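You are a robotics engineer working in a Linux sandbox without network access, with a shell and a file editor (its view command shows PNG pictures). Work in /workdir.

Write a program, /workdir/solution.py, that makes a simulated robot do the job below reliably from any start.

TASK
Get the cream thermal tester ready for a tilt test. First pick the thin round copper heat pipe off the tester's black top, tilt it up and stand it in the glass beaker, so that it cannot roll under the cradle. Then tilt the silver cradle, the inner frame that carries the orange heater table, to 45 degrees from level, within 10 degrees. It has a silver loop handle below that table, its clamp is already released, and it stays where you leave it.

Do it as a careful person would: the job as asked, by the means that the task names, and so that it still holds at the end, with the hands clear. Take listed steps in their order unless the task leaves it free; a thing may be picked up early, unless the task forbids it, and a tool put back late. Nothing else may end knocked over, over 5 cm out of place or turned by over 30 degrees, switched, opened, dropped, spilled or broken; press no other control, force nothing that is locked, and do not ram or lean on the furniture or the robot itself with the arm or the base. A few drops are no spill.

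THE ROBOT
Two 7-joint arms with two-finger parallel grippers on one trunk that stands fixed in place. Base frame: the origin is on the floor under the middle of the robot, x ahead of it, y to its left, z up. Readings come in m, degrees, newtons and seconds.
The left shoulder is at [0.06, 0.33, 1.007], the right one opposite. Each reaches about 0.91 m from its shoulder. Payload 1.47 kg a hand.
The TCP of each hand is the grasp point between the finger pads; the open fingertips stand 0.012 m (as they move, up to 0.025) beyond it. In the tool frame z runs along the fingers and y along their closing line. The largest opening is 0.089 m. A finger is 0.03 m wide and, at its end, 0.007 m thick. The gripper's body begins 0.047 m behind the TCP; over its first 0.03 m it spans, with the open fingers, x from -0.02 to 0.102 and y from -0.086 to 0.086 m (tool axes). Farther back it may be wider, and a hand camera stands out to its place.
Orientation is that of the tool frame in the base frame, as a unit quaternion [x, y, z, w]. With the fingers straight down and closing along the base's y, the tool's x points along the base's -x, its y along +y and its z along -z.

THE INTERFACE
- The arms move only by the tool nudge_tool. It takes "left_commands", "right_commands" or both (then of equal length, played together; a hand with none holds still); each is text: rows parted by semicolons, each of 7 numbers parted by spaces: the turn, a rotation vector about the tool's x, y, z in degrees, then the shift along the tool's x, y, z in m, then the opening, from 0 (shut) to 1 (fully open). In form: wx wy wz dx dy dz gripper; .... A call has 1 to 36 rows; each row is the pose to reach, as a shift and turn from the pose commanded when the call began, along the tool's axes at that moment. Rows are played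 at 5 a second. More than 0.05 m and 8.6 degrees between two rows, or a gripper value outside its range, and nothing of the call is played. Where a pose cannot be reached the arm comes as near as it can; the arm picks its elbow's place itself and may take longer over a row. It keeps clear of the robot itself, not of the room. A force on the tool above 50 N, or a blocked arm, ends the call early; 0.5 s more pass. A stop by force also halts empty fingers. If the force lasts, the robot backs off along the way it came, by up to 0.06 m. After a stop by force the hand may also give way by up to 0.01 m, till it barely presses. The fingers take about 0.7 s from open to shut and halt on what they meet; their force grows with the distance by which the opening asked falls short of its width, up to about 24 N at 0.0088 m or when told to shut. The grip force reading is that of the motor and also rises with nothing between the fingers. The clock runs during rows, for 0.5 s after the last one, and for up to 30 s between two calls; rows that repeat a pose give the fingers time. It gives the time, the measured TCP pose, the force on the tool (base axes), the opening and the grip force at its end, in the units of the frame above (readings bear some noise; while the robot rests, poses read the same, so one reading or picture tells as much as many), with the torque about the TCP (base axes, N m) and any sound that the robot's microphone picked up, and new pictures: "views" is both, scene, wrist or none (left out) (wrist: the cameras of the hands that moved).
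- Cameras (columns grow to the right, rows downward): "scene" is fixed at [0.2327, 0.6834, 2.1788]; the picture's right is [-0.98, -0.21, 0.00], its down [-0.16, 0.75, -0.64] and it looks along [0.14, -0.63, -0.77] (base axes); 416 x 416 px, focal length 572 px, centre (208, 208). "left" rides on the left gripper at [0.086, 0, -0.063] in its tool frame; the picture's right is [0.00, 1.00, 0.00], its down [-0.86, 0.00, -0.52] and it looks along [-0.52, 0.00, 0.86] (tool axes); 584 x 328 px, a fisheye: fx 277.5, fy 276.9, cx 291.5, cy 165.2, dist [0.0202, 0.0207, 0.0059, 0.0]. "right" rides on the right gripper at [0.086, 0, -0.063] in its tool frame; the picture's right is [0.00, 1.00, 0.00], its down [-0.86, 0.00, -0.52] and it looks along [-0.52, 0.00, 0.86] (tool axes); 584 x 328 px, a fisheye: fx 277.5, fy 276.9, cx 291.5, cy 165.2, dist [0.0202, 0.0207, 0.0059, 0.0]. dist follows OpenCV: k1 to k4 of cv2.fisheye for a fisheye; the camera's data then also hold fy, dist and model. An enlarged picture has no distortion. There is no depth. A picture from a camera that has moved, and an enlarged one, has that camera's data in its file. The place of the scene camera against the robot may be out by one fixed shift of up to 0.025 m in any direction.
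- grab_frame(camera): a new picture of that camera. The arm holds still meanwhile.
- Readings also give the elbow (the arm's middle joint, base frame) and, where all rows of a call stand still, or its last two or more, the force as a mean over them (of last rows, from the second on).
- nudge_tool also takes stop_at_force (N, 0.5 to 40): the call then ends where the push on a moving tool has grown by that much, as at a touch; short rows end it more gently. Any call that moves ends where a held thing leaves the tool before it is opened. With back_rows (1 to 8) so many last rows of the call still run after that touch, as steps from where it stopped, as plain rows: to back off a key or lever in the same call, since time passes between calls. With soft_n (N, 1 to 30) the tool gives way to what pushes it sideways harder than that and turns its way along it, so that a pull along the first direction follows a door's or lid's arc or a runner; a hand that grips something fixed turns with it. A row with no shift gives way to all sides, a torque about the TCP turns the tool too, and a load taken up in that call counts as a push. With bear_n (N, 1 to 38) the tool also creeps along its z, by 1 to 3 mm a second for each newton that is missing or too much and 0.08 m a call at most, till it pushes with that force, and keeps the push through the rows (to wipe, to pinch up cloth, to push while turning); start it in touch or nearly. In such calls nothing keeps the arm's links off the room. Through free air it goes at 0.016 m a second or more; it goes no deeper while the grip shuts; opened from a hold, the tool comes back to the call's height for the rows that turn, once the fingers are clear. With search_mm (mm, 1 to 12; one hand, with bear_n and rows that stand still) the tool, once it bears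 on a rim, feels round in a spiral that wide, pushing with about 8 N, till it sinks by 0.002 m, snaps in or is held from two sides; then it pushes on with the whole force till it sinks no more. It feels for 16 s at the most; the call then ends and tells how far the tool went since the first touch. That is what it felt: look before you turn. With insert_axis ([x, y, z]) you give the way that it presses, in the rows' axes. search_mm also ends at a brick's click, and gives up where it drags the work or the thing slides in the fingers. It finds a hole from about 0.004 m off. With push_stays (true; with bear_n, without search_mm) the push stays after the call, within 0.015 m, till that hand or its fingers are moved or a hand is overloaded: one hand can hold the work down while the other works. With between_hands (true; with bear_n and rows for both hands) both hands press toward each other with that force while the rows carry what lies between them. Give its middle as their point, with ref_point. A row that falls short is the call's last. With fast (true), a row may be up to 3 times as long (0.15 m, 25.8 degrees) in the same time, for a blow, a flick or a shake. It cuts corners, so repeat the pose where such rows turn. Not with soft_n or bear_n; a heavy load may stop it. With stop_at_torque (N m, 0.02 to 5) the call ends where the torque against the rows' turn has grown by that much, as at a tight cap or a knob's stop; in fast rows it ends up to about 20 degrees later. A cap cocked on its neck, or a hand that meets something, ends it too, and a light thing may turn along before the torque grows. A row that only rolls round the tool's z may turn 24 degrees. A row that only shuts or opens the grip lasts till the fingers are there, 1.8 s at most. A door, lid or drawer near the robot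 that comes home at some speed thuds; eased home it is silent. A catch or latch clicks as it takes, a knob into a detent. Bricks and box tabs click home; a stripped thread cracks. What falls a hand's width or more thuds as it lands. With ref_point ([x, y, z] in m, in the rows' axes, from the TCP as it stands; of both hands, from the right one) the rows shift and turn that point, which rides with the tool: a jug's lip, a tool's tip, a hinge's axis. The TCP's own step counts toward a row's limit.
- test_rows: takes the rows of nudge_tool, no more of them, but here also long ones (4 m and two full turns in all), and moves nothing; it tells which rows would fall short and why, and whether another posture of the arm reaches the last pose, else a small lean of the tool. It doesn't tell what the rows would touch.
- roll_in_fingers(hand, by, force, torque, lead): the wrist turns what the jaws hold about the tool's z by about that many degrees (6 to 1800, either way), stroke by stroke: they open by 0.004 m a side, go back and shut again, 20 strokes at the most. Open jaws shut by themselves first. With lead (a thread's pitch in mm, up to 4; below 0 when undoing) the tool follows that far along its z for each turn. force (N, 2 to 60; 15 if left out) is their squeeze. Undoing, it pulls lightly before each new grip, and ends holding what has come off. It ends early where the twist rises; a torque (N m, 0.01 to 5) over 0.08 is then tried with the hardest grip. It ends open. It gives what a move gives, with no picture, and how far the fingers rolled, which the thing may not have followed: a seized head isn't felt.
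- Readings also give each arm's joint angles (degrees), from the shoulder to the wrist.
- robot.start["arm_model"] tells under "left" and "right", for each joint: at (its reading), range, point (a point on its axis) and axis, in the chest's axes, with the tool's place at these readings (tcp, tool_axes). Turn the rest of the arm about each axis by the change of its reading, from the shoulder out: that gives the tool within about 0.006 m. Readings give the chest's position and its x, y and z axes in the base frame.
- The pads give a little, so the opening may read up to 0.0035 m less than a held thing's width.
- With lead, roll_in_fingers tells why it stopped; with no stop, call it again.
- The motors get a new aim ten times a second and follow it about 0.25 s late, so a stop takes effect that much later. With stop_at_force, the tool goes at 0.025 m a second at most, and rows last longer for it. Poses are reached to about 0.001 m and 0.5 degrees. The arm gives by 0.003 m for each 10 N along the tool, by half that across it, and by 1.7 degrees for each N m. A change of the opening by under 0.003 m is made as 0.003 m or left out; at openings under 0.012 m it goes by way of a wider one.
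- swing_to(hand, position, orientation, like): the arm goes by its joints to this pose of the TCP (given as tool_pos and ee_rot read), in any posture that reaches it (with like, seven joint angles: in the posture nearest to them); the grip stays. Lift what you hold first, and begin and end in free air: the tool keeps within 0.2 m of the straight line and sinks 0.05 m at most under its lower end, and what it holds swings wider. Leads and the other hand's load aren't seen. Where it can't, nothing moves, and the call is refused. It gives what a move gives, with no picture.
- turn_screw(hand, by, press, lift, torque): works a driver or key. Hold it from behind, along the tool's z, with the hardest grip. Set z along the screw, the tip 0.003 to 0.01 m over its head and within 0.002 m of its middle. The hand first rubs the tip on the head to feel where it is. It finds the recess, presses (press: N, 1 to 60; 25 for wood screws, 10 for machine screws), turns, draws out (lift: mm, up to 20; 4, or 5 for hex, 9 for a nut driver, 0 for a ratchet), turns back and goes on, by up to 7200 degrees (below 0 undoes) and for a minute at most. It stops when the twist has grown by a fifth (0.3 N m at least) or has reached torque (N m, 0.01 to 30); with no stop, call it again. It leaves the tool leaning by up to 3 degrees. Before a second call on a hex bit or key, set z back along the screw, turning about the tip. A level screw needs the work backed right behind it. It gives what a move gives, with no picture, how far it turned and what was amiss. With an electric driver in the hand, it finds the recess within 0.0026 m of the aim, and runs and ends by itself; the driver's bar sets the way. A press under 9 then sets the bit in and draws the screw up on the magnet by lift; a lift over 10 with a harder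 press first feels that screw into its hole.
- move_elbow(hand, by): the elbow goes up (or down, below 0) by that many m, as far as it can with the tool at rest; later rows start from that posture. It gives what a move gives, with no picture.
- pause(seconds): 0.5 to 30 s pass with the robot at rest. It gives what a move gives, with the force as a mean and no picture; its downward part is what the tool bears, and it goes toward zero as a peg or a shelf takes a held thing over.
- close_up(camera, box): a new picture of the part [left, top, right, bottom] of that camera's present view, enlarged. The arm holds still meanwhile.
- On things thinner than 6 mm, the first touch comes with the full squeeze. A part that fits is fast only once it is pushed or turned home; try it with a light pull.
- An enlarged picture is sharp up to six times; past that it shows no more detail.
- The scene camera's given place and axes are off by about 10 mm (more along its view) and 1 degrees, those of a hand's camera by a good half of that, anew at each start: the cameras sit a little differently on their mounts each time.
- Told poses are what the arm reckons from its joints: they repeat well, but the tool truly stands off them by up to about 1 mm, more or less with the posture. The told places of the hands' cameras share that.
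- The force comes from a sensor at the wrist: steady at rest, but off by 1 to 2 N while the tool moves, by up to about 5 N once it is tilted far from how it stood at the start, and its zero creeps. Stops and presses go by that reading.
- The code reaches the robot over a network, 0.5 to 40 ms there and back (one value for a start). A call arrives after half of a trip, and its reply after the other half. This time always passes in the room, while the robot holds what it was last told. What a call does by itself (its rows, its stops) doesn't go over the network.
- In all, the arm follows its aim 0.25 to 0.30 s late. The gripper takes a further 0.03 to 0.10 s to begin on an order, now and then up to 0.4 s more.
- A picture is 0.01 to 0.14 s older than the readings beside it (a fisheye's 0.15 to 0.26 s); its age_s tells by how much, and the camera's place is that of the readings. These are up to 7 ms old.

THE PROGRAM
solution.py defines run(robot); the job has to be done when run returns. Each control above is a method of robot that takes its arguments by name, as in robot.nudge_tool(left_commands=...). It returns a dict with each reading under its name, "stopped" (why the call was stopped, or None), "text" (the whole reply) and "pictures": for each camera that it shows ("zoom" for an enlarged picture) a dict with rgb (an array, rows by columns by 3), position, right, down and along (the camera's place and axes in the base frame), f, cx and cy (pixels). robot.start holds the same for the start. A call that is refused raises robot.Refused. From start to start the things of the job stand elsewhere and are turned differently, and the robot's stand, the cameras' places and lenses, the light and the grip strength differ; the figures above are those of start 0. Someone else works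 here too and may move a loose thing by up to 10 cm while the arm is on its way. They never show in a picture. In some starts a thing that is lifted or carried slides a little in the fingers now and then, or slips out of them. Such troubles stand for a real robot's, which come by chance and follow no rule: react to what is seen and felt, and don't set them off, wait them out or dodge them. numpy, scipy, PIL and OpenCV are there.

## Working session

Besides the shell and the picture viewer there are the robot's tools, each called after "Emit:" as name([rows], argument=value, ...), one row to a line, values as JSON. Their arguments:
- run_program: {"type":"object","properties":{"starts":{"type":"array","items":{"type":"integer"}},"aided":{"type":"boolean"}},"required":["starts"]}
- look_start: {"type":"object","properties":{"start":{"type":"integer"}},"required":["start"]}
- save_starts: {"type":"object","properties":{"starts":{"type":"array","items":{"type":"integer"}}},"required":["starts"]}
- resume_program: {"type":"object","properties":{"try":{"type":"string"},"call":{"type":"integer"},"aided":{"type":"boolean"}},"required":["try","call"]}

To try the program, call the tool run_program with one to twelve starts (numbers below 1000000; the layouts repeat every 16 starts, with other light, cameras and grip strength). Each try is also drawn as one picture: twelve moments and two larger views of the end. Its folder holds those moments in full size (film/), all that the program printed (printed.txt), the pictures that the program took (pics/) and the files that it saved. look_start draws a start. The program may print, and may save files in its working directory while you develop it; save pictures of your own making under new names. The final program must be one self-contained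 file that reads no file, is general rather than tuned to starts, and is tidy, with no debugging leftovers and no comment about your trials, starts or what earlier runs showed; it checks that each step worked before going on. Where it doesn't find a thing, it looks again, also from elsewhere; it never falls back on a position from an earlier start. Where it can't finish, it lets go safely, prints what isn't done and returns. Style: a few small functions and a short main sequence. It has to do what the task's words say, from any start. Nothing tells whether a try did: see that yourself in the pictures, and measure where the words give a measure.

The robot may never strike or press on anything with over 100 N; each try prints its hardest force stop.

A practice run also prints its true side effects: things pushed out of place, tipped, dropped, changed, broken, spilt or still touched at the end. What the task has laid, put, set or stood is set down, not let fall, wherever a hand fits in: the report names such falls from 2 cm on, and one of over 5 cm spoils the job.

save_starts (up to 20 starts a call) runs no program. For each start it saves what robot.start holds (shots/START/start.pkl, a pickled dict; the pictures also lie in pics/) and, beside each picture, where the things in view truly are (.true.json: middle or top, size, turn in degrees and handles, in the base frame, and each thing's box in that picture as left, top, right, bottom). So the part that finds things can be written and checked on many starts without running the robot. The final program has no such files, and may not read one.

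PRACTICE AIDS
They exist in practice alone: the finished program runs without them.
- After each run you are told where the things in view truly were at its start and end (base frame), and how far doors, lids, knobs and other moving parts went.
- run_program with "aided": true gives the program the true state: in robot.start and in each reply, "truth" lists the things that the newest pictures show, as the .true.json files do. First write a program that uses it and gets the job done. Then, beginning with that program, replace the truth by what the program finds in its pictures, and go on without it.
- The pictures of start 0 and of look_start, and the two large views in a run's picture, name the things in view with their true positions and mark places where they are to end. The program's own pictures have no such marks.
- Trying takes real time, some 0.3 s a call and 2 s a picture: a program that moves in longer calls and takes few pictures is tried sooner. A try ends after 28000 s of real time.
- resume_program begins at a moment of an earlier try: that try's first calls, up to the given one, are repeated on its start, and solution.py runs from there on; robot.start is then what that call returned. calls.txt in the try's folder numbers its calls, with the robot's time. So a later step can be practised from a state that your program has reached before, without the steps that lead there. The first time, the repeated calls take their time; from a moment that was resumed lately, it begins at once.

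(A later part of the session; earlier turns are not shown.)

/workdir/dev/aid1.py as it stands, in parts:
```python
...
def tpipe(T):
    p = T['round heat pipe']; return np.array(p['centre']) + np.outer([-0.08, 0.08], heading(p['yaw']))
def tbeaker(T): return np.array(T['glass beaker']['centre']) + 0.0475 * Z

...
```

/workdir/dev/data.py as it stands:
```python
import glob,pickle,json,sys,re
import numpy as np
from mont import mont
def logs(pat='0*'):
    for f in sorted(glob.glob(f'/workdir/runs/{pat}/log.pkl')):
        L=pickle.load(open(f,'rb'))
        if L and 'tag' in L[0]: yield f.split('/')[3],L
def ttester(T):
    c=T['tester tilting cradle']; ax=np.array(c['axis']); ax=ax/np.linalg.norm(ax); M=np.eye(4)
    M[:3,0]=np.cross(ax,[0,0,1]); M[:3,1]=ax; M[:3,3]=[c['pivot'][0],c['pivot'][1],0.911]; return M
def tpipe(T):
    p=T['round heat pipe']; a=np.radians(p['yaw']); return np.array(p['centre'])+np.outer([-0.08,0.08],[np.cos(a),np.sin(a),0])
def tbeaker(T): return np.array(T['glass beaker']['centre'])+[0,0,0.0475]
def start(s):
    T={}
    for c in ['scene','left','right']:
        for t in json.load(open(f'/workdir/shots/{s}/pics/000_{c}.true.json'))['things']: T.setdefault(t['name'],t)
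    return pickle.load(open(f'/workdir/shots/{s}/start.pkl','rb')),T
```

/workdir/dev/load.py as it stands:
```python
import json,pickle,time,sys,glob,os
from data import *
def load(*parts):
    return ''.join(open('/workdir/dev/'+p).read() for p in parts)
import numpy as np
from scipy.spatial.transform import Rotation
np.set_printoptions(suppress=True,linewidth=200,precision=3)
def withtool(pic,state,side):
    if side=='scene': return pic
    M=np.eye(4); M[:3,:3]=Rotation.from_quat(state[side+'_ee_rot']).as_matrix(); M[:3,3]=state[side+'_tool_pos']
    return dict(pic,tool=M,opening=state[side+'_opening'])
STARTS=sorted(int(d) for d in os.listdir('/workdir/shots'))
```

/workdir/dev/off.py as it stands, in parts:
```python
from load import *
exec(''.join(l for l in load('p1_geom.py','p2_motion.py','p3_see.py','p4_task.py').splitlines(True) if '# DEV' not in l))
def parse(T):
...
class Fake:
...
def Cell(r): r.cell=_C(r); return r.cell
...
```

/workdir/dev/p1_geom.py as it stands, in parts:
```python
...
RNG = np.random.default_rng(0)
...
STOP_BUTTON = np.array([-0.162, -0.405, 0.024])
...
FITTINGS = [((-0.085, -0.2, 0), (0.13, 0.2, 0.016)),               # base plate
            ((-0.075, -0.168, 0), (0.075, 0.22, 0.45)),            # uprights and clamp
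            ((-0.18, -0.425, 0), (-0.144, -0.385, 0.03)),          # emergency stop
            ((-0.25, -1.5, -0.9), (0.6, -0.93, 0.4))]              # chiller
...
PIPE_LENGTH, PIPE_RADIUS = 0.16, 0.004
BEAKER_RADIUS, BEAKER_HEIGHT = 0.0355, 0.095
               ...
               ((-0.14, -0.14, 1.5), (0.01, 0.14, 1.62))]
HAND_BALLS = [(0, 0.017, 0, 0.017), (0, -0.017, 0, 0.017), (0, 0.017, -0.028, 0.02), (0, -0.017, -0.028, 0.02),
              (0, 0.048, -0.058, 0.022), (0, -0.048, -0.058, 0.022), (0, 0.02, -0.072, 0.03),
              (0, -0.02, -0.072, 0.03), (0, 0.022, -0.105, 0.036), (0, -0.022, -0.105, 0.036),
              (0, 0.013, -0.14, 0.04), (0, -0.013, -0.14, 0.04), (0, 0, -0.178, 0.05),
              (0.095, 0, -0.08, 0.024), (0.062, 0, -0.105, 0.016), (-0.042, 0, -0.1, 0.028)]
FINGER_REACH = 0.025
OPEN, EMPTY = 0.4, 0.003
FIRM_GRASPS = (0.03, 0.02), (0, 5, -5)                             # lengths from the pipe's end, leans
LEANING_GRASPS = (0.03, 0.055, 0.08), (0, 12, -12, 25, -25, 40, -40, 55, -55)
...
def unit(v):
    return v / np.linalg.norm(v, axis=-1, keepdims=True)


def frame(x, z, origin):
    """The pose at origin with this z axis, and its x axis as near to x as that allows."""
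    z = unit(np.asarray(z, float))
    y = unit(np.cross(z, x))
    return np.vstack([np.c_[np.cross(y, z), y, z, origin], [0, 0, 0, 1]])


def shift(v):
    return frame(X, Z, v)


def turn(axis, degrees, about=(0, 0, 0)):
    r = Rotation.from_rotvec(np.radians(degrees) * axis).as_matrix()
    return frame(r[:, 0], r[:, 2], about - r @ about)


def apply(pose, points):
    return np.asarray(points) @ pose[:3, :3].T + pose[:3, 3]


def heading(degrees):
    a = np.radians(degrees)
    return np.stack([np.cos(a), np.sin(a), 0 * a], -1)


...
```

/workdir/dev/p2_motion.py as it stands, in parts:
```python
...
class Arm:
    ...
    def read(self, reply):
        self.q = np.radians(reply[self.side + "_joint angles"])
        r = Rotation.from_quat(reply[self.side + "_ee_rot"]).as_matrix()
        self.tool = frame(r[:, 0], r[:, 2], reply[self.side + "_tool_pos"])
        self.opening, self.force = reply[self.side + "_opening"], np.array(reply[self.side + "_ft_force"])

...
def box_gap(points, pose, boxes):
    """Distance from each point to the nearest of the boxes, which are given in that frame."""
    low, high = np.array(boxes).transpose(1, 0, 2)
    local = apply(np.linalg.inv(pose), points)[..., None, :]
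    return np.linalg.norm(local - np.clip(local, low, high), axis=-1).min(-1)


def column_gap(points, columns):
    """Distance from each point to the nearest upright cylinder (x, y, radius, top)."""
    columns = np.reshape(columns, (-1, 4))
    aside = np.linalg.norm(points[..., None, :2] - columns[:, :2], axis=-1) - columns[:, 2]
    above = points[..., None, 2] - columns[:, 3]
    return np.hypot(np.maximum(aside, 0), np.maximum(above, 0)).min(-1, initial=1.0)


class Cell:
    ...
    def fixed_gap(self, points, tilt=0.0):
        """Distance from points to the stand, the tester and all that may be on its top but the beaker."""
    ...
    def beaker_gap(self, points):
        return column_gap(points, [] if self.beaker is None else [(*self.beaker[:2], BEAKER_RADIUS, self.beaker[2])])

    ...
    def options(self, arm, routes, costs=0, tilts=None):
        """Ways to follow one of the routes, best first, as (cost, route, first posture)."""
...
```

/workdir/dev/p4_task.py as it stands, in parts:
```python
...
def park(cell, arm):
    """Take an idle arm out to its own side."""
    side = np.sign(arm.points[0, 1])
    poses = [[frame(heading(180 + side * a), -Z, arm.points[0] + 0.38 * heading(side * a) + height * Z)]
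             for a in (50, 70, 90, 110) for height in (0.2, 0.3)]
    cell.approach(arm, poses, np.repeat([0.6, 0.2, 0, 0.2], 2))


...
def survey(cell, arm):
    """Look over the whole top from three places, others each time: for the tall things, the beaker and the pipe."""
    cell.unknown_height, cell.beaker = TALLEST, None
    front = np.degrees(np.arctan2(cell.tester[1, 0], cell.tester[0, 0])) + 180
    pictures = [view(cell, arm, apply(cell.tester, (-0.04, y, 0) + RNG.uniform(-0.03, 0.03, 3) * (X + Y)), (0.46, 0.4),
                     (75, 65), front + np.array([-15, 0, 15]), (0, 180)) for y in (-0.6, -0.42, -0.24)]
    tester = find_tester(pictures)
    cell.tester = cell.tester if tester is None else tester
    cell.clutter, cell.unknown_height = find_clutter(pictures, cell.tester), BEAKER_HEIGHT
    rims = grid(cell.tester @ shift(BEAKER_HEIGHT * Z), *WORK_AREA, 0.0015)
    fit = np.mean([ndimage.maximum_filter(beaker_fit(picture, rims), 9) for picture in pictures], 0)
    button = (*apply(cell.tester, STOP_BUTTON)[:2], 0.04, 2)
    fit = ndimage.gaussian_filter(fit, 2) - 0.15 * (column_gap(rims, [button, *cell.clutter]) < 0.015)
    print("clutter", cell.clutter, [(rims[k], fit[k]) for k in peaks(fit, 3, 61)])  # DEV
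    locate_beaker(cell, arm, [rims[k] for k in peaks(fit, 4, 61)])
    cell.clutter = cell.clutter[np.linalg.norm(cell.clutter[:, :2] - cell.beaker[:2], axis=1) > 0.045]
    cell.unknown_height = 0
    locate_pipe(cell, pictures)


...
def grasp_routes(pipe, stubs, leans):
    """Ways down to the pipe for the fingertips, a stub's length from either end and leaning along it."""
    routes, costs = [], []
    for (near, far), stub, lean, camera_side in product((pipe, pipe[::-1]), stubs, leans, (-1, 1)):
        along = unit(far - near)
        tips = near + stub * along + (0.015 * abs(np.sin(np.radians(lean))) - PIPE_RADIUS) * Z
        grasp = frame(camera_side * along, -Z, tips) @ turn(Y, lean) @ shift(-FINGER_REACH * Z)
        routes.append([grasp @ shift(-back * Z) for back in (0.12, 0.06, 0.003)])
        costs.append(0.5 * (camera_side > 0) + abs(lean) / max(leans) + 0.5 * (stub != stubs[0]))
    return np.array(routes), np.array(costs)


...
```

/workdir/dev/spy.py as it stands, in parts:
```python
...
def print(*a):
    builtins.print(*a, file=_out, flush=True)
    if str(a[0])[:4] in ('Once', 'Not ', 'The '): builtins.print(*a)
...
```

Emit:
run_program(starts=[48,49,50,63], aided=true)

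```text
start 48: the program ran to its end; ended at 100 s after 55 calls; force stops 0; side effects: none; picture: runs/016_start48/film.png
truly, at the start (base frame, m): round heat pipe middle [0.547, -0.115, 0.915], turned -129.0 degrees; glass beaker middle [0.502, -0.405, 0.959], turned -62.0 degrees; tester tilting cradle middle [0.617, 0.221, 1.227], turned to -0.0 degrees (shut 0.0, open 90.0); tester tilt clamp middle [0.633, 0.402, 1.335], turned to 90.0 degrees (shut 0.0, open 90.0); tester cold plate ram middle [0.618, 0.211, 1.346], slid to 0.0 (shut 0.0, open 0.093); thermal tester start button middle [0.46, 0.35, 0.913], slid to -0.0 (shut 0.0, open 0.004); thermal tester emergency stop middle [0.46, -0.195, 0.934], slid to 0.0 (shut 0.0, open 0.008); thermal tester stop button middle [0.46, 0.23, 0.913], slid to -0.0 (shut 0.0, open 0.004); lid middle [0.665, -0.255, 1.016], turned -145.0 degrees; alcohol spray bottle trigger middle [0.727, -0.217, 1.115], turned to -0.0 degrees (shut 0.0, open 20.0); grease tub middle [0.665, -0.255, 0.966], turned -145.0 degrees
truly, at the end (base frame, m): round heat pipe middle [0.516, -0.42, 0.986], turned -62.0 degrees; glass beaker middle [0.505, -0.405, 0.96], turned -62.0 degrees; tester tilting cradle middle [0.582, 0.221, 1.246], turned to 44.5 degrees (shut 0.0, open 90.0); tester cold plate ram middle [0.665, 0.211, 1.33], slid to 0.0004 (shut 0.0, open 0.093); tester tilt clamp middle [0.633, 0.402, 1.335], turned to 90.0 degrees (shut 0.0, open 90.0); thermal tester stop button middle [0.46, 0.23, 0.913], slid to -0.0 (shut 0.0, open 0.004)
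truly, parts that move: tester tilting cradle turns from 0 (shut) to 90 (open) degrees: -0 at the start, -0 to 44.5 on the way, 44.5 at the end; tester tilt clamp turns from 0 (shut) to 90 (open) degrees: 90 at the start, 90 to 90 on the way, 90 at the end; tester cold plate ram slides from 0 (shut) to 93 (open) mm: 0 at the start, 0 to 0.4 on the way, 0.4 at the end; thermal tester start button slides from 0 (shut) to 4 (open) mm: -0 at the start, -0 to -0 on the way, -0 at the end; thermal tester emergency stop slides from 0 (shut) to 8 (open) mm: 0 at the start, 0 to 0 on the way, 0 at the end; thermal tester stop button slides from 0 (shut) to 4 (open) mm: -0 at the start, -0 to -0 on the way, -0 at the end; alcohol spray bottle trigger turns from 0 (shut) to 20 (open) degrees: -0 at the start, -0 to -0 on the way, -0 at the end
The pipe stands in the beaker and the cradle is tilted by 44 degrees.

start 49: the program ran to its end; ended at 290 s after 176 calls; force stops 0; side effects: none; picture: runs/016_start49/film.png
truly, at the start (base frame, m): round heat pipe middle [0.627, -0.288, 0.914], turned -98.0 degrees; glass beaker middle [0.494, -0.329, 0.959], turned -103.0 degrees; tester tilting cradle middle [0.667, 0.171, 1.227], turned to -0.0 degrees (shut 0.0, open 90.0); thermal tester emergency stop middle [0.51, -0.245, 0.934], slid to 0.0 (shut 0.0, open 0.008); thermal tester start button middle [0.51, 0.3, 0.913], slid to -0.0 (shut 0.0, open 0.004); thermal tester stop button middle [0.51, 0.18, 0.913], slid to -0.0 (shut 0.0, open 0.004); tester cold plate ram middle [0.668, 0.161, 1.346], slid to 0.0 (shut 0.0, open 0.093); lid middle [0.715, -0.305, 1.016], turned -145.0 degrees
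truly, at the end (base frame, m): round heat pipe middle [0.502, -0.344, 0.986], turned -60.0 degrees; glass beaker middle [0.495, -0.33, 0.959], turned -103.0 degrees; tester tilting cradle middle [0.632, 0.171, 1.246], turned to 44.3 degrees (shut 0.0, open 90.0); tester cold plate ram middle [0.715, 0.161, 1.33], slid to 0.0004 (shut 0.0, open 0.093); tester tilt clamp middle [0.683, 0.352, 1.335], turned to 90.0 degrees (shut 0.0, open 90.0); thermal tester stop button middle [0.51, 0.18, 0.913], slid to -0.0 (shut 0.0, open 0.004); thermal tester start button middle [0.51, 0.3, 0.913], slid to -0.0 (shut 0.0, open 0.004)
truly, parts that move: tester tilting cradle turns from 0 (shut) to 90 (open) degrees: -0 at the start, -0 to 44.3 on the way, 44.3 at the end; thermal tester emergency stop slides from 0 (shut) to 8 (open) mm: 0 at the start, 0 to 0 on the way, 0 at the end; thermal tester start button slides from 0 (shut) to 4 (open) mm: -0 at the start, -0 to -0 on the way, -0 at the end; thermal tester stop button slides from 0 (shut) to 4 (open) mm: -0 at the start, -0 to -0 on the way, -0 at the end; tester cold plate ram slides from 0 (shut) to 93 (open) mm: 0 at the start, 0 to 0.4 on the way, 0.4 at the end; alcohol spray bottle trigger turns from 0 (shut) to 20 (open) degrees: -0 at the start, -0 to -0 on the way, -0 at the end; tester tilt clamp turns from 0 (shut) to 90 (open) degrees: 90 at the start, 90 to 90 on the way, 90 at the end
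Once more, as the pipe left the fingers
Once more, as the pipe left the fingers
Once more, as the pipe left the fingers
Once more, as the pipe left the fingers
The pipe stands in the beaker and the cradle is tilted by 46 degrees.

start 50: the program ran to its end; ended at 128 s after 72 calls; force stops 0; side effects: none; picture: runs/016_start50/film.png
truly, at the start (base frame, m): round heat pipe middle [0.46, -0.63, 0.914], turned 142.0 degrees; glass beaker middle [0.381, -0.502, 0.957], turned 178.0 degrees; tester tilting cradle middle [0.592, -0.351, 1.227], turned to -0.0 degrees (shut 0.0, open 90.0); tester cold plate ram middle [0.586, -0.358, 1.346], slid to 0.0 (shut 0.0, open 0.093)
truly, at the end (base frame, m): round heat pipe middle [0.393, -0.494, 0.984], turned -152.0 degrees; glass beaker middle [0.382, -0.501, 0.957], turned 178.0 degrees; tester tilting cradle middle [0.567, -0.325, 1.247], turned to 45.2 degrees (shut 0.0, open 90.0); tester cold plate ram middle [0.62, -0.392, 1.329], slid to 0.0004 (shut 0.0, open 0.093); tester tilt clamp middle [0.732, -0.233, 1.335], turned to 90.0 degrees (shut 0.0, open 90.0); thermal tester stop button middle [0.488, -0.233, 0.913], slid to -0.0 (shut 0.0, open 0.004)
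truly, parts that move: tester tilting cradle turns from 0 (shut) to 90 (open) degrees: -0 at the start, -0 to 45.2 on the way, 45.2 at the end; tester cold plate ram slides from 0 (shut) to 93 (open) mm: 0 at the start, 0 to 0.4 on the way, 0.4 at the end; alcohol spray bottle trigger turns from 0 (shut) to 20 (open) degrees: -0 at the start, -0 to -0 on the way, -0 at the end; thermal tester emergency stop slides from 0 (shut) to 8 (open) mm: 0 at the start, 0 to 0 on the way, 0 at the end; thermal tester stop button slides from 0 (shut) to 4 (open) mm: -0 at the start, -0 to -0 on the way, -0 at the end; thermal tester start button slides from 0 (shut) to 4 (open) mm: -0 at the start, -0 to -0 on the way, -0 at the end; tester tilt clamp turns from 0 (shut) to 90 (open) degrees: 90 at the start, 90 to 90 on the way, 90 at the end
The pipe stands in the beaker and the cradle is tilted by 45 degrees.

start 63: the program ran to its end; ended at 141 s after 75 calls; force stops 0; side effects: none; picture: runs/016_start63/film.png
truly, at the start (base frame, m): round heat pipe middle [0.524, -0.004, 0.916], turned -61.0 degrees; glass beaker middle [0.6, -0.549, 0.957], turned 101.0 degrees; tester tilting cradle middle [0.667, 0.121, 1.227], turned to -0.0 degrees (shut 0.0, open 90.0); thermal tester emergency stop middle [0.51, -0.295, 0.934], slid to 0.0 (shut 0.0, open 0.008); thermal tester start button middle [0.51, 0.25, 0.913], slid to -0.0 (shut 0.0, open 0.004); thermal tester stop button middle [0.51, 0.13, 0.913], slid to -0.0 (shut 0.0, open 0.004); tester cold plate ram middle [0.668, 0.111, 1.346], slid to 0.0 (shut 0.0, open 0.093); lid middle [0.715, -0.355, 1.016], turned -145.0 degrees
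truly, at the end (base frame, m): round heat pipe middle [0.615, -0.549, 0.984], turned -180.0 degrees; glass beaker middle [0.601, -0.549, 0.957], turned 101.0 degrees; tester tilting cradle middle [0.63, 0.121, 1.248], turned to 46.6 degrees (shut 0.0, open 90.0); tester cold plate ram middle [0.717, 0.111, 1.328], slid to 0.0004 (shut 0.0, open 0.093); tester tilt clamp middle [0.683, 0.302, 1.335], turned to 90.0 degrees (shut 0.0, open 90.0); thermal tester stop button middle [0.51, 0.13, 0.913], slid to -0.0 (shut 0.0, open 0.004)
truly, parts that move: tester tilting cradle turns from 0 (shut) to 90 (open) degrees: -0 at the start, -0 to 46.6 on the way, 46.6 at the end; thermal tester emergency stop slides from 0 (shut) to 8 (open) mm: 0 at the start, 0 to 0 on the way, 0 at the end; thermal tester start button slides from 0 (shut) to 4 (open) mm: -0 at the start, -0 to -0 on the way, -0 at the end; thermal tester stop button slides from 0 (shut) to 4 (open) mm: -0 at the start, -0 to -0 on the way, -0 at the end; tester cold plate ram slides from 0 (shut) to 93 (open) mm: 0 at the start, 0 to 0.4 on the way, 0.4 at the end; alcohol spray bottle trigger turns from 0 (shut) to 20 (open) degrees: -0 at the start, -0 to -0 on the way, -0 at the end; tester tilt clamp turns from 0 (shut) to 90 (open) degrees: 90 at the start, 90 to 90 on the way, 90 at the end
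The pipe stands in the beaker and the cradle is tilted by 46 degrees.
```

```bash
cd /workdir/runs; grep -v -E "^  pic|^tilt|^clutter|^ \[" 016_start49/trace.txt | cut -c1-190; grep -E "^tilt" 016_start*/trace.txt | cut -c1-100
```

```text
beaker [ 0.4893 -0.3331  1.006 ] 0.6933878698980923 0.004743416490252467
pipe [ 0.6235 -0.2958  0.915 ] 0.595028014232715
pipe [ 0.6256 -0.2846  0.915 ] 0.5534440117577711
pipe [ 0.6249 -0.2896  0.915 ] 0.6449083769693971
  stop 22 grip_pipe nudge_tool stopped in row 16 (right hand): the force on the tool changed by as much as was asked; the commanded
  MOVED 25 carry_to_beaker round heat pipe [0.625, -0.288, 0.914] -> [0.623, -0.301, 0.914] -98.0 -96.0 0
  stop 25 carry_to_beaker nudge_tool stopped in row 8 (right hand): the held thing left the tool; the commanded pose is now the measured 
Once more, as the pipe left the fingers
stands -0.23995673656463623
stands -0.20141910358021656
stands -0.24999387531230846
beaker [ 0.4899 -0.3326  1.006 ] 0.7097848188402667 0.004743416490252678
pipe [ 0.6174 -0.3074  0.915 ] 0.4807547988990943
pipe [ 0.6242 -0.2965  0.915 ] 0.6544371470808983
pipe [ 0.6212 -0.3041  0.915 ] 0.6571117378771305
  stop 51 grip_pipe nudge_tool stopped in row 16 (right hand): the force on the tool changed by as much as was asked; the commanded
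  stop 54 carry_to_beaker nudge_tool stopped in row 5 (right hand): the held thing left the tool; the commanded pose is now the measured 
Once more, as the pipe left the fingers
stands -0.23297737756123146
stands -0.16433099377900362
stands -0.25573286848763627
beaker [ 0.4893 -0.3326  1.006 ] 0.7036434568200095 0.004743416490252467
pipe [ 0.6186 -0.3097  0.915 ] 0.4802621838947137
pipe [ 0.6189 -0.2951  0.915 ] 0.6596698661645254
pipe [ 0.6185 -0.3001  0.915 ] 0.6522201846043268
  stop 81 grip_pipe nudge_tool stopped in row 15 (right hand): the force on the tool changed by as much as was asked; the commanded
  stop 84 carry_to_beaker nudge_tool stopped in row 5 (right hand): the held thing left the tool; the commanded pose is now the measured 
Once more, as the pipe left the fingers
stands -0.23782836304356655
stands -0.20284252551694712
stands -0.25967870745807886
beaker [ 0.4894 -0.3351  1.006 ] 0.7022005525495355 0.0047434164902523624
pipe [ 0.6125 -0.3105  0.915 ] 0.4459979087114334
pipe [ 0.6165 -0.2982  0.915 ] 0.6395524448404709
pipe [ 0.6141 -0.3099  0.915 ] 0.6498657427728176
  stop 111 grip_pipe nudge_tool stopped in row 16 (right hand): the force on the tool changed by as much as was asked; the commanded
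  stop 114 carry_to_beaker nudge_tool stopped in row 6 (right hand): the held thing left the tool; the commanded pose is now the measured 
Once more, as the pipe left the fingers
stands -0.23914918520798287
stands -0.21478426239142814
stands -0.2560399106393258
beaker [0.74   0.1067 1.006 ] 0.25692223577696033 0.12949613893858017
beaker [ 0.4909 -0.3281  1.006 ] 0.6717061223723216 0.006363961030678933
pipe [ 0.6108 -0.3118  0.915 ] 0.5205311669657627
pipe [ 0.616  -0.3048  0.915 ] 0.6268438324332237
pipe [ 0.6127 -0.3016  0.915 ] 0.6485125906765461
  stop 144 grip_pipe nudge_tool stopped in row 15 (right hand): the force on the tool changed by as much as was asked; the commanded
  MOVED 147 carry_to_beaker round heat pipe [0.612, -0.305, 0.914] -> [0.611, -0.316, 1.031] -96.0 -96.0 1
  MOVED 148 locate_beaker round heat pipe [0.611, -0.316, 1.031] -> [0.491, -0.245, 1.083] -96.0 -90.0 18
beaker [ 0.4909 -0.3266  1.006 ] 0.7272119663316259 0.0015000000000001679
  MOVED 150 lower_into_beaker round heat pipe [0.491, -0.245, 1.083] -> [0.532, -0.265, 1.088] -90.0 -80.0 43
  MOVED 151 lower_into_beaker round heat pipe [0.532, -0.265, 1.088] -> [0.504, -0.35, 1.121] -80.0 -60.0 72
  MOVED 152 lower_into_beaker round heat pipe [0.504, -0.35, 1.121] -> [0.497, -0.337, 1.018] -60.0 -60.0 72
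  MOVED 153 lower_into_beaker round heat pipe [0.497, -0.337, 1.018] -> [0.497, -0.337, 0.993] -60.0 -60.0 72
  stop 153 lower_into_beaker nudge_tool stopped in row 20 (right hand): the force on the tool changed by as much as was asked; the commanded
bottom -0.0010351016642080602
  MOVED 154 carry_to_beaker round heat pipe [0.497, -0.337, 0.993] -> [0.502, -0.344, 0.986] -60.0 -60.0 59
stands 0.6965289016564687
stands 0.6938464008271694
The pipe stands in the beaker and the cradle is tilted by 46 degrees.
016_start48/trace.txt:tilt 0.036131721529377214 [ 0.1 -1.   0.3] 0.0084
016_start48/trace.txt:tilt 5.490717869216447 [ 9.6  3.5 -8.7] 0.0084
016_start48/trace.txt:tilt 13.08276216326304 [  8.6   4.  -10.2] 0.0084
016_start48/trace.txt:tilt 20.251900810662427 [  8.1   1.2 -12.3] 0.0084
016_start48/trace.txt:tilt 27.770093942909384 [  8.6   0.7 -13.1] 0.0087
016_start48/trace.txt:tilt 36.65180921877444 [  5.9  -3.  -14.7] 0.0087
016_start48/trace.txt:tilt 44.09086135680889 [  3.   -6.8 -16.4] 0.0087
016_start49/trace.txt:tilt 0.4466991885222544 [-0.1  0.1  2.9] 0.0084
016_start49/trace.txt:tilt 6.09735633403692 [13.5  7.7 -7.4] 0.0084
016_start49/trace.txt:tilt 13.521706137143113 [14.1  7.6 -9.8] 0.0084
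016_start49/trace.txt:tilt 21.025223162359016 [ 14.    7.  -11.2] 0.0084
016_start49/trace.txt:tilt 28.387192259117946 [ 11.4   4.5 -14.1] 0.0084
016_start49/trace.txt:tilt 35.83618892509439 [  7.8   0.3 -15.6] 0.0084
016_start49/trace.txt:tilt 43.36450067207237 [  4.   -3.1 -16.9] 0.0084
016_start49/trace.txt:tilt 45.646523174706694 [  3.9  -2.6 -16.8] 0.0084
016_start50/trace.txt:tilt -0.02005908645630362 [-0.3 -0.1  0.1] 0.0084
016_start50/trace.txt:tilt 5.528605016862967 [ 10.7  -2.4 -11.3] 0.0084
016_start50/trace.txt:tilt 13.283766047393986 [  9.1  -3.5 -11.2] 0.0084
016_start50/trace.txt:tilt 20.827337952207778 [  8.2  -5.3 -12.5] 0.0084
016_start50/trace.txt:tilt 28.65972113580287 [  7.   -5.  -14.7] 0.0084
016_start50/trace.txt:tilt 36.37111931379522 [  5.8  -6.  -16.3] 0.0084
016_start50/trace.txt:tilt 45.4977381279949 [  6.4  -6.6 -16.9] 0.0084
016_start63/trace.txt:tilt 0.08093758804913789 [0.1 0.3 1.2] 0.0079
016_start63/trace.txt:tilt 4.872686296165759 [12.7  7.2 -7.7] 0.0079
016_start63/trace.txt:tilt 12.191854405085925 [11.4  5.9 -9.3] 0.0079
016_start63/trace.txt:tilt 19.37207043012994 [  9.5   3.3 -11.9] 0.0079
016_start63/trace.txt:tilt 26.96284091749223 [  7.4   2.4 -13.8] 0.0084
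016_start63/trace.txt:tilt 34.352848705988706 [  7.1   1.8 -15.5] 0.0084
016_start63/trace.txt:tilt 43.80799144784654 [  6.9  -1.1 -16.5] 0.0079
016_start63/trace.txt:tilt 45.524232856705524 [  4.7  -1.6 -17.9] 0.0084
```

View /workdir/runs/016_start49/film.png

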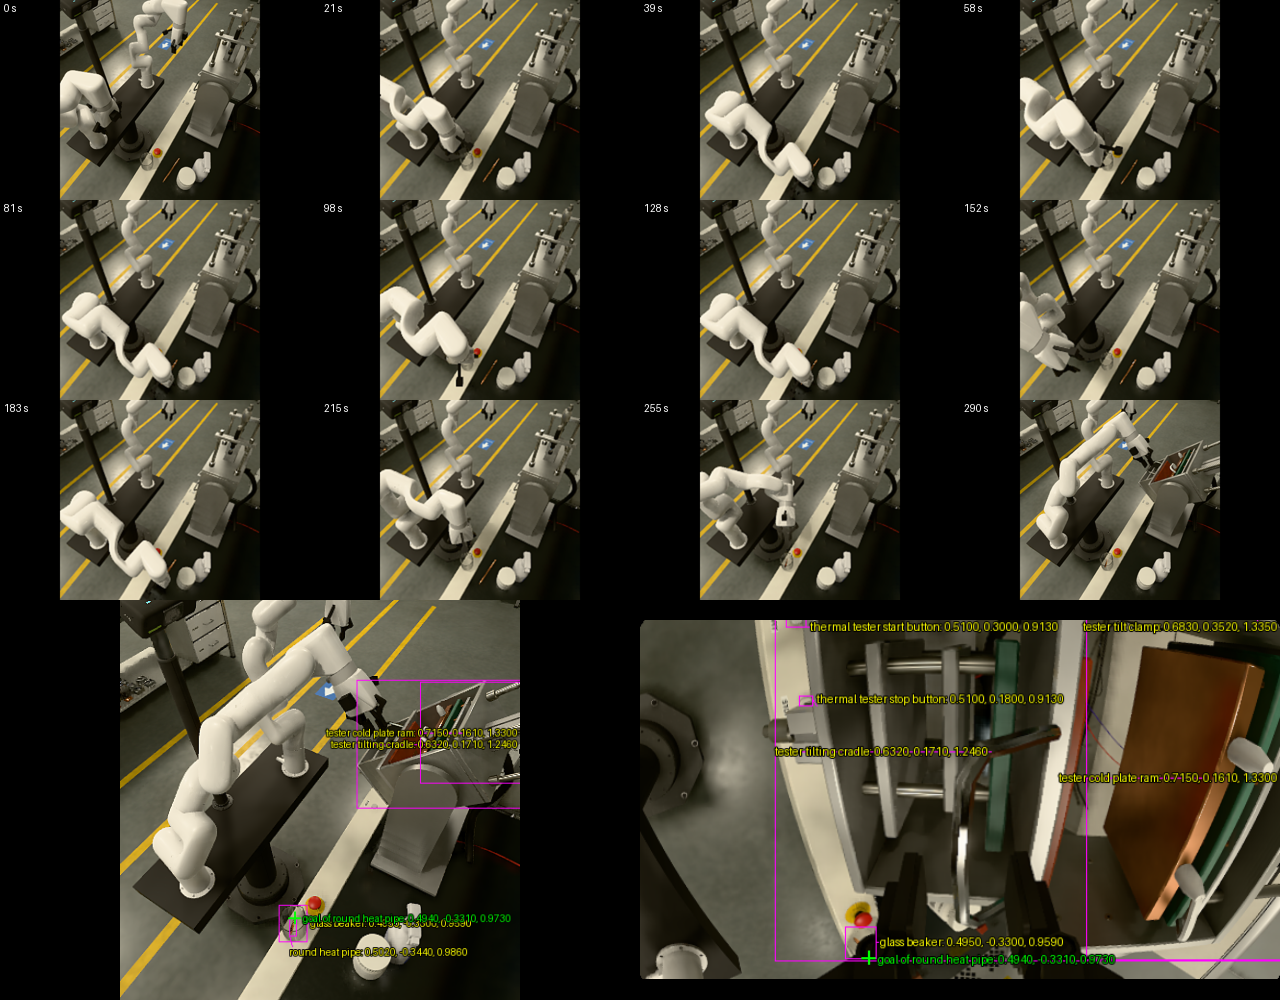

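```bash
cd /workdir/dev; cat > an1.py <<'E'
from load import *
exec(load('p1_geom.py'))
for name,L in logs(sys.argv[1]):
    print(name)
    for k,e in enumerate(L):
        if e['tag']=='correction' and 'round heat pipe' in e['truth']:
            M=withtool(e['pic'],e['state'],e['cam'])['tool']
            if M[2,3]>0.97: continue
            p=apply(np.linalg.inv(M),tpipe(e['truth'])); print(' ',k,'lean',np.degrees(np.arcsin(M[2,0])).round(1),np.degrees(np.arcsin(M[2,1])).round(1),(1000*p).round().ravel(),e['state']['right_joint angles'])
E
python3 an1.py '016*'; sed -n 20,27p ../runs/016_start49/calls.txt | cut -c1-250
```

```text
016_start48
  8 lean -0.1 -0.4 [-128.    8.   36.   32.    8.   36.] [-85.7, -46.0, 86.5, 110.1, 47.0, 78.1, 116.4]
016_start49
  8 lean -5.1 0.1 [-135.   -3.   51.   25.   -2.   37.] [7.9, 17.6, -13.2, 97.5, 9.9, 65.6, 88.7]
  17 lean -5.0 0.2 [-134.   -2.   50.   25.    0.   36.] [-2.2, 17.7, -3.0, 96.9, 6.5, 65.8, 87.4]
  26 lean -4.9 -0.1 [-132.   -5.   50.   27.    0.   36.] [-10.8, 17.0, 7.0, 98.0, 3.2, 65.0, 88.7]
  35 lean -4.9 -0.1 [-133.   -0.   50.   26.    0.   36.] [-2.7, 16.3, -2.7, 98.7, 6.2, 65.1, 86.8]
  45 lean -5.0 0.0 [-136.    1.   50.   23.    3.   36.] [-12.9, 16.1, 8.2, 99.3, 3.0, 64.6, 90.2]
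016_start50
  8 lean -12.0 -0.3 [  30.    4.   34. -126.    5.   67.] [-39.6, 28.3, 3.7, 79.4, -1.0, 84.4, 2.3]
  11 lean -4.8 -0.3 [  30.    4.   36. -129.    1.   49.] [-33.1, 27.2, -1.3, 82.0, 0.9, 75.6, 1.6]
016_start63
  8 lean -24.7 0.1 [  36.   -5.   26. -109.   -2.   93.] [57.8, 29.7, -10.9, 80.7, -18.0, 79.5, -65.2]
  11 lean -0.0 -0.1 [  34.   -4.   36. -126.    4.   36.] [34.8, 9.6, -19.3, 108.4, 3.5, 62.6, -120.0]
20 34.0 s grab_frame
21 35.3 s nudge_tool
22 39.1 s nudge_tool
23 39.8 s nudge_tool
24 41.5 s nudge_tool
25 43.7 s nudge_tool
26 45.4 s nudge_tool
27 47.4 s swing_to
```

```bash
cd /workdir/dev; cat > an2.py <<'E'
from load import *
exec(load('p1_geom.py','p2_motion.py'))
for name,L in logs('0*'):
    E=[e for e in L if 'round heat pipe' in e['truth'] and 'glass beaker' in e['truth']]
    if not E or 'tester tilting cradle' not in L[-1]['truth']: continue
    tt=ttester(L[-1]['truth']); inv=np.linalg.inv(tt)
    for a,b in zip(E,E[1:]):
        p,q=tpipe(a['truth']),tpipe(b['truth'])
        if a['tag'] in('pick','correction') and b['tag'] in('pick','correction') and q[0,2]<0.92 and np.linalg.norm(p-q,axis=1).max()>0.02:
            pts=np.linspace(*q,30); bk=tbeaker(b['truth'])
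            g=[box_gap(pts,tt,FITTINGS).min(),column_gap(pts,[(*apply(tt,[0.043,-0.465,0])[:2],0.043,2),(*apply(tt,[0.085,-0.392,0])[:2],0.038,2)]).min(),column_gap(pts,[(*bk[:2],0.0355,2)]).min()]
            print(name,int(name.split('start')[1])%16,apply(inv,q)[:,:2].ravel().round(2),'d',(apply(inv,q)-apply(inv,p)).mean(0)[:2],'yaw',b['truth']['round heat pipe']['yaw']-a['truth']['round heat pipe']['yaw'],'gaps',np.round(g,3))
E
python3 an2.py; grep -h MOVED ../runs/0{09,11,13}*/trace.txt ../runs/009*/printed.txt 2>/dev/null | grep -E "pick|survey|beaker" | cut -c1-160 | head -20
```

```text
009_start18 2 [ 0.24 -0.29  0.08 -0.31] d [ 0.063 -0.022] yaw 0.0 gaps [0.106 0.042 0.111]
009_start19 3 [-0.   -0.29 -0.08 -0.43] d [ 0.06  -0.076] yaw 6.0 gaps [0.063 0.083 0.155]
009_start23 7 [-0.17 -0.27 -0.12 -0.12] d [ 0.024 -0.058] yaw -1.0 gaps [0.034 0.245 0.174]
009_start23 7 [-0.16 -0.3  -0.11 -0.15] d [ 0.011 -0.028] yaw 0.0 gaps [0.023 0.219 0.146]
011_start32 0 [-0.03 -0.21 -0.14 -0.33] d [-0.012  0.059] yaw -2.0 gaps [0.006 0.174 0.254]
011_start35 3 [-0.09 -0.26 -0.18 -0.39] d [-0.035 -0.045] yaw 0.0 gaps [0.    0.181 0.223]
011_start43 11 [-0.11 -0.17 -0.1  -0.01] d [0.045 0.044] yaw -2.0 gaps [0.016 0.262 0.11 ]
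  MOVED carry swing_to glass beaker [0.494, -0.329, 0.959] -> [0.431, -0.323, 0.947] -103.0 -106.0 tcp [0.4619, -0.3618, 1.1895] 52.0
  MOVED carry grab_frame glass beaker [0.431, -0.323, 0.947] -> [0.424, -0.323, 0.94] -106.0 -104.0 tcp [0.4619, -0.3618, 1.1895] 52.0
  MOVED carry grab_frame glass beaker [0.424, -0.323, 0.94] -> [0.412, -0.323, 0.923] -104.0 -102.0 tcp [0.4619, -0.3618, 1.1895] 52.0
  MOVED carry close_up glass beaker [0.412, -0.323, 0.923] -> [0.4, -0.323, 0.896] -102.0 -99.0 tcp [0.4619, -0.3618, 1.1895] 52.0
  MOVED carry swing_to glass beaker [0.4, -0.323, 0.896] -> [-0.467, -0.572, 0.034] -99.0 -30.0 tcp [0.4223, -0.4226, 1.1522] 54.3
  MOVED carry swing_to glass beaker [-0.467, -0.572, 0.034] -> [-0.446, -0.585, 0.035] -30.0 -30.0 tcp [0.4119, -0.4173, 1.1156] 55.6
  MOVED carry swing_to glass beaker [-0.446, -0.585, 0.035] -> [-0.491, -0.556, 0.035] -30.0 39.0 tcp [0.4118, -0.3662, 1.1267] 56.8
  MOVED pick nudge_tool round heat pipe [0.46, -0.631, 0.914] -> [0.489, -0.691, 0.914] 142.0 142.0 tcp [0.5051, -0.6623, 0.951] 38.5
  MOVED pick nudge_tool round heat pipe [0.52, -0.072, 0.915] -> [0.58, -0.148, 0.914] -125.0 -119.0 tcp [0.4918, -0.113, 0.9489] 24.4
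  MOVED carry swing_to glass beaker [0.569, -0.406, 0.957] -> [0.571, -0.423, 0.957] 17.0 19.0 tcp [0.5806, -0.4483, 1.1677] 43.2
  MOVED insert nudge_tool glass beaker [0.557, -0.436, 0.957] -> [0.555, -0.443, 0.957] -118.0 -118.0 tcp [0.5577, -0.4341, 1.0506] 47.3
  MOVED pick nudge_tool round heat pipe [0.453, -0.027, 0.916] -> [0.477, -0.085, 0.916] 72.0 71.0 tcp [0.4368, -0.0751, 0.9497] 25.2
  MOVED pick nudge_tool round heat pipe [0.477, -0.085, 0.916] -> [0.488, -0.113, 0.916] 71.0 71.0 tcp [0.4373, -0.0741, 1.0572] 26.9
  MOVED pick nudge_tool round heat pipe [0.547, -0.115, 0.915] -> [0.535, -0.056, 0.915] -129.0 -131.0 tcp [0.5154, -0.1534, 0.9477] 29.1
  MOVED pick nudge_tool round heat pipe [0.52, -0.072, 0.915] -> [0.485, -0.117, 0.916] -125.0 -125.0 tcp [0.4913, -0.1139, 0.949] 26.3
  MOVED pick nudge_tool round heat pipe [0.456, 0.05, 0.916] -> [0.455, 0.049, 0.921] -46.0 -48.0 tcp [0.4121, 0.097, 0.9446] 61.6
  MOVED pick nudge_tool round heat pipe [0.519, 0.027, 0.916] -> [0.564, 0.071, 0.915] 87.0 85.0 tcp [0.5158, -0.0262, 0.9518] 27.2
  MOVED pick nudge_tool round heat pipe [0.564, 0.071, 0.915] -> [0.57, 0.071, 0.914] 85.0 85.0 tcp [0.5163, -0.0415, 1.0577] 29.0
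```

```bash
cd /workdir/dev; python3 - <<'E'
s=open('p1_geom.py').read()
s=s.replace("FIRM_GRASPS = (0.03, 0.02), (0, 5, -5)                             # lengths from the pipe's end, leans","FIRM_GRASPS = (0.03,), (0,)                                        # lengths from the pipe's end, leans")
open('p1_geom.py','w').write(s)
s=open('p4_task.py').read()
s=s.replace("abs(lean) / max(leans)","abs(lean) / 50")
s=s.replace('''    button = (*apply(cell.tester, STOP_BUTTON)[:2], 0.04, 2)
    fit = ndimage.gaussian_filter(fit, 2) - 0.15 * (column_gap(rims, [button, *cell.clutter]) < 0.015)
''','''    room = np.minimum(box_gap(rims - BEAKER_HEIGHT * Z, cell.tester, FITTINGS), column_gap(rims, cell.clutter))
    fit = ndimage.gaussian_filter(fit, 2) - 0.15 * (room < 0.02)
''')
open('p4_task.py','w').write(s)
E
cat > feas.py <<'E'
import off; from off import *
import builtins; P=builtins.print
def moved(F,rng):
    true=[(*apply(F.tester,[0.043,-0.465,0])[:2],0.043,2),(*apply(F.tester,[0.085,-0.392,0])[:2],0.038,2),(*F.beaker[:2],0.034,2)]
    while True:
        d=rng.uniform(0.05,0.1)*heading(rng.uniform(0,360)); p=F.pipe
        for f in np.linspace(0,1,40):
            pts=np.linspace(*(F.pipe+f*d),30)
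            if f>0.1 and min(box_gap(pts,F.tester,FITTINGS).min(),column_gap(pts,true).min())<0.003: break
            p=F.pipe+f*d
        if apply(np.linalg.inv(F.tester),F.pipe+d)[:,0].mean()>-0.185: return p
def setup(n):
    F=off.F=Fake(n); c=Cell(F); c.tester,c.beaker,c.clutter,c.unknown_height=F.tester,F.beaker,F.cl.copy(),0
    return F,c
if __name__=='__main__':
  for n in map(int,sys.argv[1:]):
    F,c=setup(n); rng=np.random.default_rng(n); park(c,c.arms[0]); out=''; bad=[]
    for k in range(20):
        p=moved(F,rng); c.clutter=F.cl.copy()
        if c.options(c.arms[1],*grasp_routes(p,*FIRM_GRASPS)): out+='F'
        elif c.options(c.arms[1],*grasp_routes(p,*LEANING_GRASPS)): out+='s'
        else:
            c.clutter[:,2]=0.033
            if c.options(c.arms[1],*grasp_routes(p,*LEANING_GRASPS)): out+='t'
            else: out+='X'; bad.append((k,apply(np.linalg.inv(F.tester),p)[:,:2].ravel().round(2).tolist()))
    P(n,out,bad,flush=True)
E
export OMP_NUM_THREADS=1 OPENBLAS_NUM_THREADS=1; (timeout 560 python3 feas.py 0 1 2 3 4 5 6 7 > o1.txt 2>&1 &  timeout 560 python3 feas.py 8 9 10 11 12 13 14 15 > o2.txt 2>&1; wait); cat o1.txt o2.txt | cut -c1-400
```

```text
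0 FFtFstsFFFFFFXFFFFsF [(13, [0.07, -0.27, -0.03, -0.4])]
1 ssFFtXFFFFFsFFsXFsFX [(5, [-0.12, -0.39, -0.14, -0.55]), (15, [0.02, -0.32, -0.01, -0.48]), (19, [0.01, -0.35, -0.01, -0.51])]
2 sXXsXXXXXXtXtXXXXttt [(1, [0.19, -0.2, 0.04, -0.21]), (2, [0.23, -0.33, 0.07, -0.35]), (4, [0.19, -0.33, 0.03, -0.35]), (5, [0.17, -0.2, 0.01, -0.22]), (6, [0.2, -0.34, 0.04, -0.36]), (7, [0.18, -0.34, 0.02, -0.36]), (8, [0.2, -0.33, 0.04, -0.35]), (9, [0.15, -0.21, -0.01, -0.23]), (11, [0.26, -0.33, 0.1, -0.35]), (13, [0.21, -0.34, 0.05, -0.35]), (14, [0.19, -0.22, 0.03, -0.23]), (15, [0.24, -0
3 FFFFFFFFFFFFFFFFFFFF []
4 ssFssssssFsFsssssFss []
5 FsFFFsFFFFsFFFFFFFFF []
6 FFFFsFFFFFsFFFFFFFFF []
7 FsFFFFsssssssssFFFFs []
8 XsFFFXXFFsXXXFFXtssX [(0, [0.0, -0.22, 0.16, -0.2]), (5, [-0.07, -0.23, 0.09, -0.2]), (6, [-0.05, -0.23, 0.11, -0.2]), (10, [-0.04, -0.23, 0.11, -0.2]), (11, [-0.08, -0.23, 0.07, -0.2]), (12, [-0.05, -0.23, 0.11, -0.2]), (15, [-0.06, -0.23, 0.1, -0.2]), (19, [-0.02, -0.23, 0.13, -0.2])]
9 FFFFFFFFFFFFFFFFFFFF []
10 sssFFsFsFFFFsFFsFssF []
11 XsXssXsXssXXXXsXXsXF [(0, [-0.1, -0.2, -0.09, -0.04]), (2, [-0.12, -0.17, -0.11, -0.01]), (5, [-0.13, -0.12, -0.12, 0.04]), (7, [-0.1, -0.15, -0.09, 0.01]), (10, [-0.11, -0.16, -0.11, 0.0]), (11, [-0.13, -0.13, -0.12, 0.03]), (12, [-0.14, -0.12, -0.13, 0.04]), (13, [-0.14, -0.16, -0.13, -0.0]), (15, [-0.1, -0.21, -0.09, -0.05]), (16, [-0.1, -0.21, -0.09, -0.05]), (18, [-0.11, -0.2, -0.1, -0.04]
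12 FFFFFFFFFFFFFFFFFFFF []
13 FFFFFFFsFFFssFFFFFFF []
14 FFFFFFFFFFFFFFFFFFFF []
15 FssssssXsssFsFsXXsss [(7, [-0.18, 0.03, -0.1, -0.11]), (15, [-0.17, -0.01, -0.09, -0.15]), (16, [-0.17, 0.02, -0.09, -0.12])]
```

```bash
cd /workdir/dev; sed -i 's/HAND_BALLS = \[(0, 0.017, 0, 0.017), (0, -0.017, 0, 0.017),/HAND_BALLS = [(0, 0.013, 0.002, 0.015), (0, -0.013, 0.002, 0.015),/' p1_geom.py
cat > feas2.py <<'E'
from feas import *
H=np.array(HAND_BALLS+[(0,0,-0.25,0.05)])
def loose(c,pipe,ymax,n=1500,keep=80):
    R=[];C=[]
    for stub,lean,yaw,side in zip(RNG.uniform(0.016,0.144,n),RNG.uniform(-65,65,n),RNG.uniform(-ymax,ymax,n),RNG.choice([-1,1],n)):
        along=unit(pipe[1]-pipe[0]); tips=pipe[0]+stub*along+(0.015*abs(np.sin(np.radians(lean)))-PIPE_RADIUS)*Z
        g=turn(Z,yaw,tips)@frame(side*along,-Z,tips)@turn(Y,lean)@shift(-FINGER_REACH*Z)
        R.append([g@shift(-b*Z) for b in(0.12,0.06,0.003)])
    R=np.array(R); b=np.einsum('nkij,mj->nkmi',R[...,:3,:3],H[:,:3])+R[:,:,None,:3,3]
    g=np.minimum(c.fixed_gap(b),c.beaker_gap(b))-H[:,3]
    ok=g.min((1,2))>0.005
    return R[ok][:keep*3]
if __name__=='__main__':
  for n in map(int,sys.argv[1:]):
    F,c=setup(n); rng=np.random.default_rng(n); park(c,c.arms[0]); park(c,c.arms[1]); out=[]
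    for k in range(20):
        p=moved(F,rng); c.clutter=F.cl.copy()
        if c.options(c.arms[1],*grasp_routes(p,*LEANING_GRASPS)): continue
        o=''
        for r in(0.045,0.033):
            c.clutter[:,2]=r
            for ymax in(0,30):
                R=loose(c,p,ymax)
                o+='-' if not len(R) else 'R' if c.options(c.arms[1],R) else 'L' if c.options(c.arms[0],R) else '.'
        out.append('%d:%s'%(k,o))
    P(n,*out,flush=True)
E
export OMP_NUM_THREADS=1 OPENBLAS_NUM_THREADS=1; (timeout 560 python3 feas2.py 0 1 2 > o1.txt 2>&1 &  timeout 560 python3 feas2.py 8 11 15 > o2.txt 2>&1; wait); cat o1.txt o2.txt | cut -c1-400
```

```text
0 2:RRRR 5:.RRR 13:.R.R
1 4:RRRR 5:RRRR 15:-R.. 19:-RRR
2 1:RRRR 2:.... 4:..RR 5:RRRR 6:.... 7:..RR 8:...R 9:.... 10:RRRR 11:.... 12:.RRR 13:...R 14:RRRR 15:..RR 16:...R 17:RRRR 18:RRRR 19:RRRR
8 0:RRRR 5:RRRR 6:.R-R 10:.R-R 11:RR-R 12:.R.R 15:RR.R 16:RRRR 19:-R-R
11 0:---- 2:RRRR 5:-R-R 7:---- 10:-R-. 11:-R-R 12:-R-R 13:-R-R 15:---- 16:---- 18:----
15 7:LRLR 15:LRRR 16:LRLR
```

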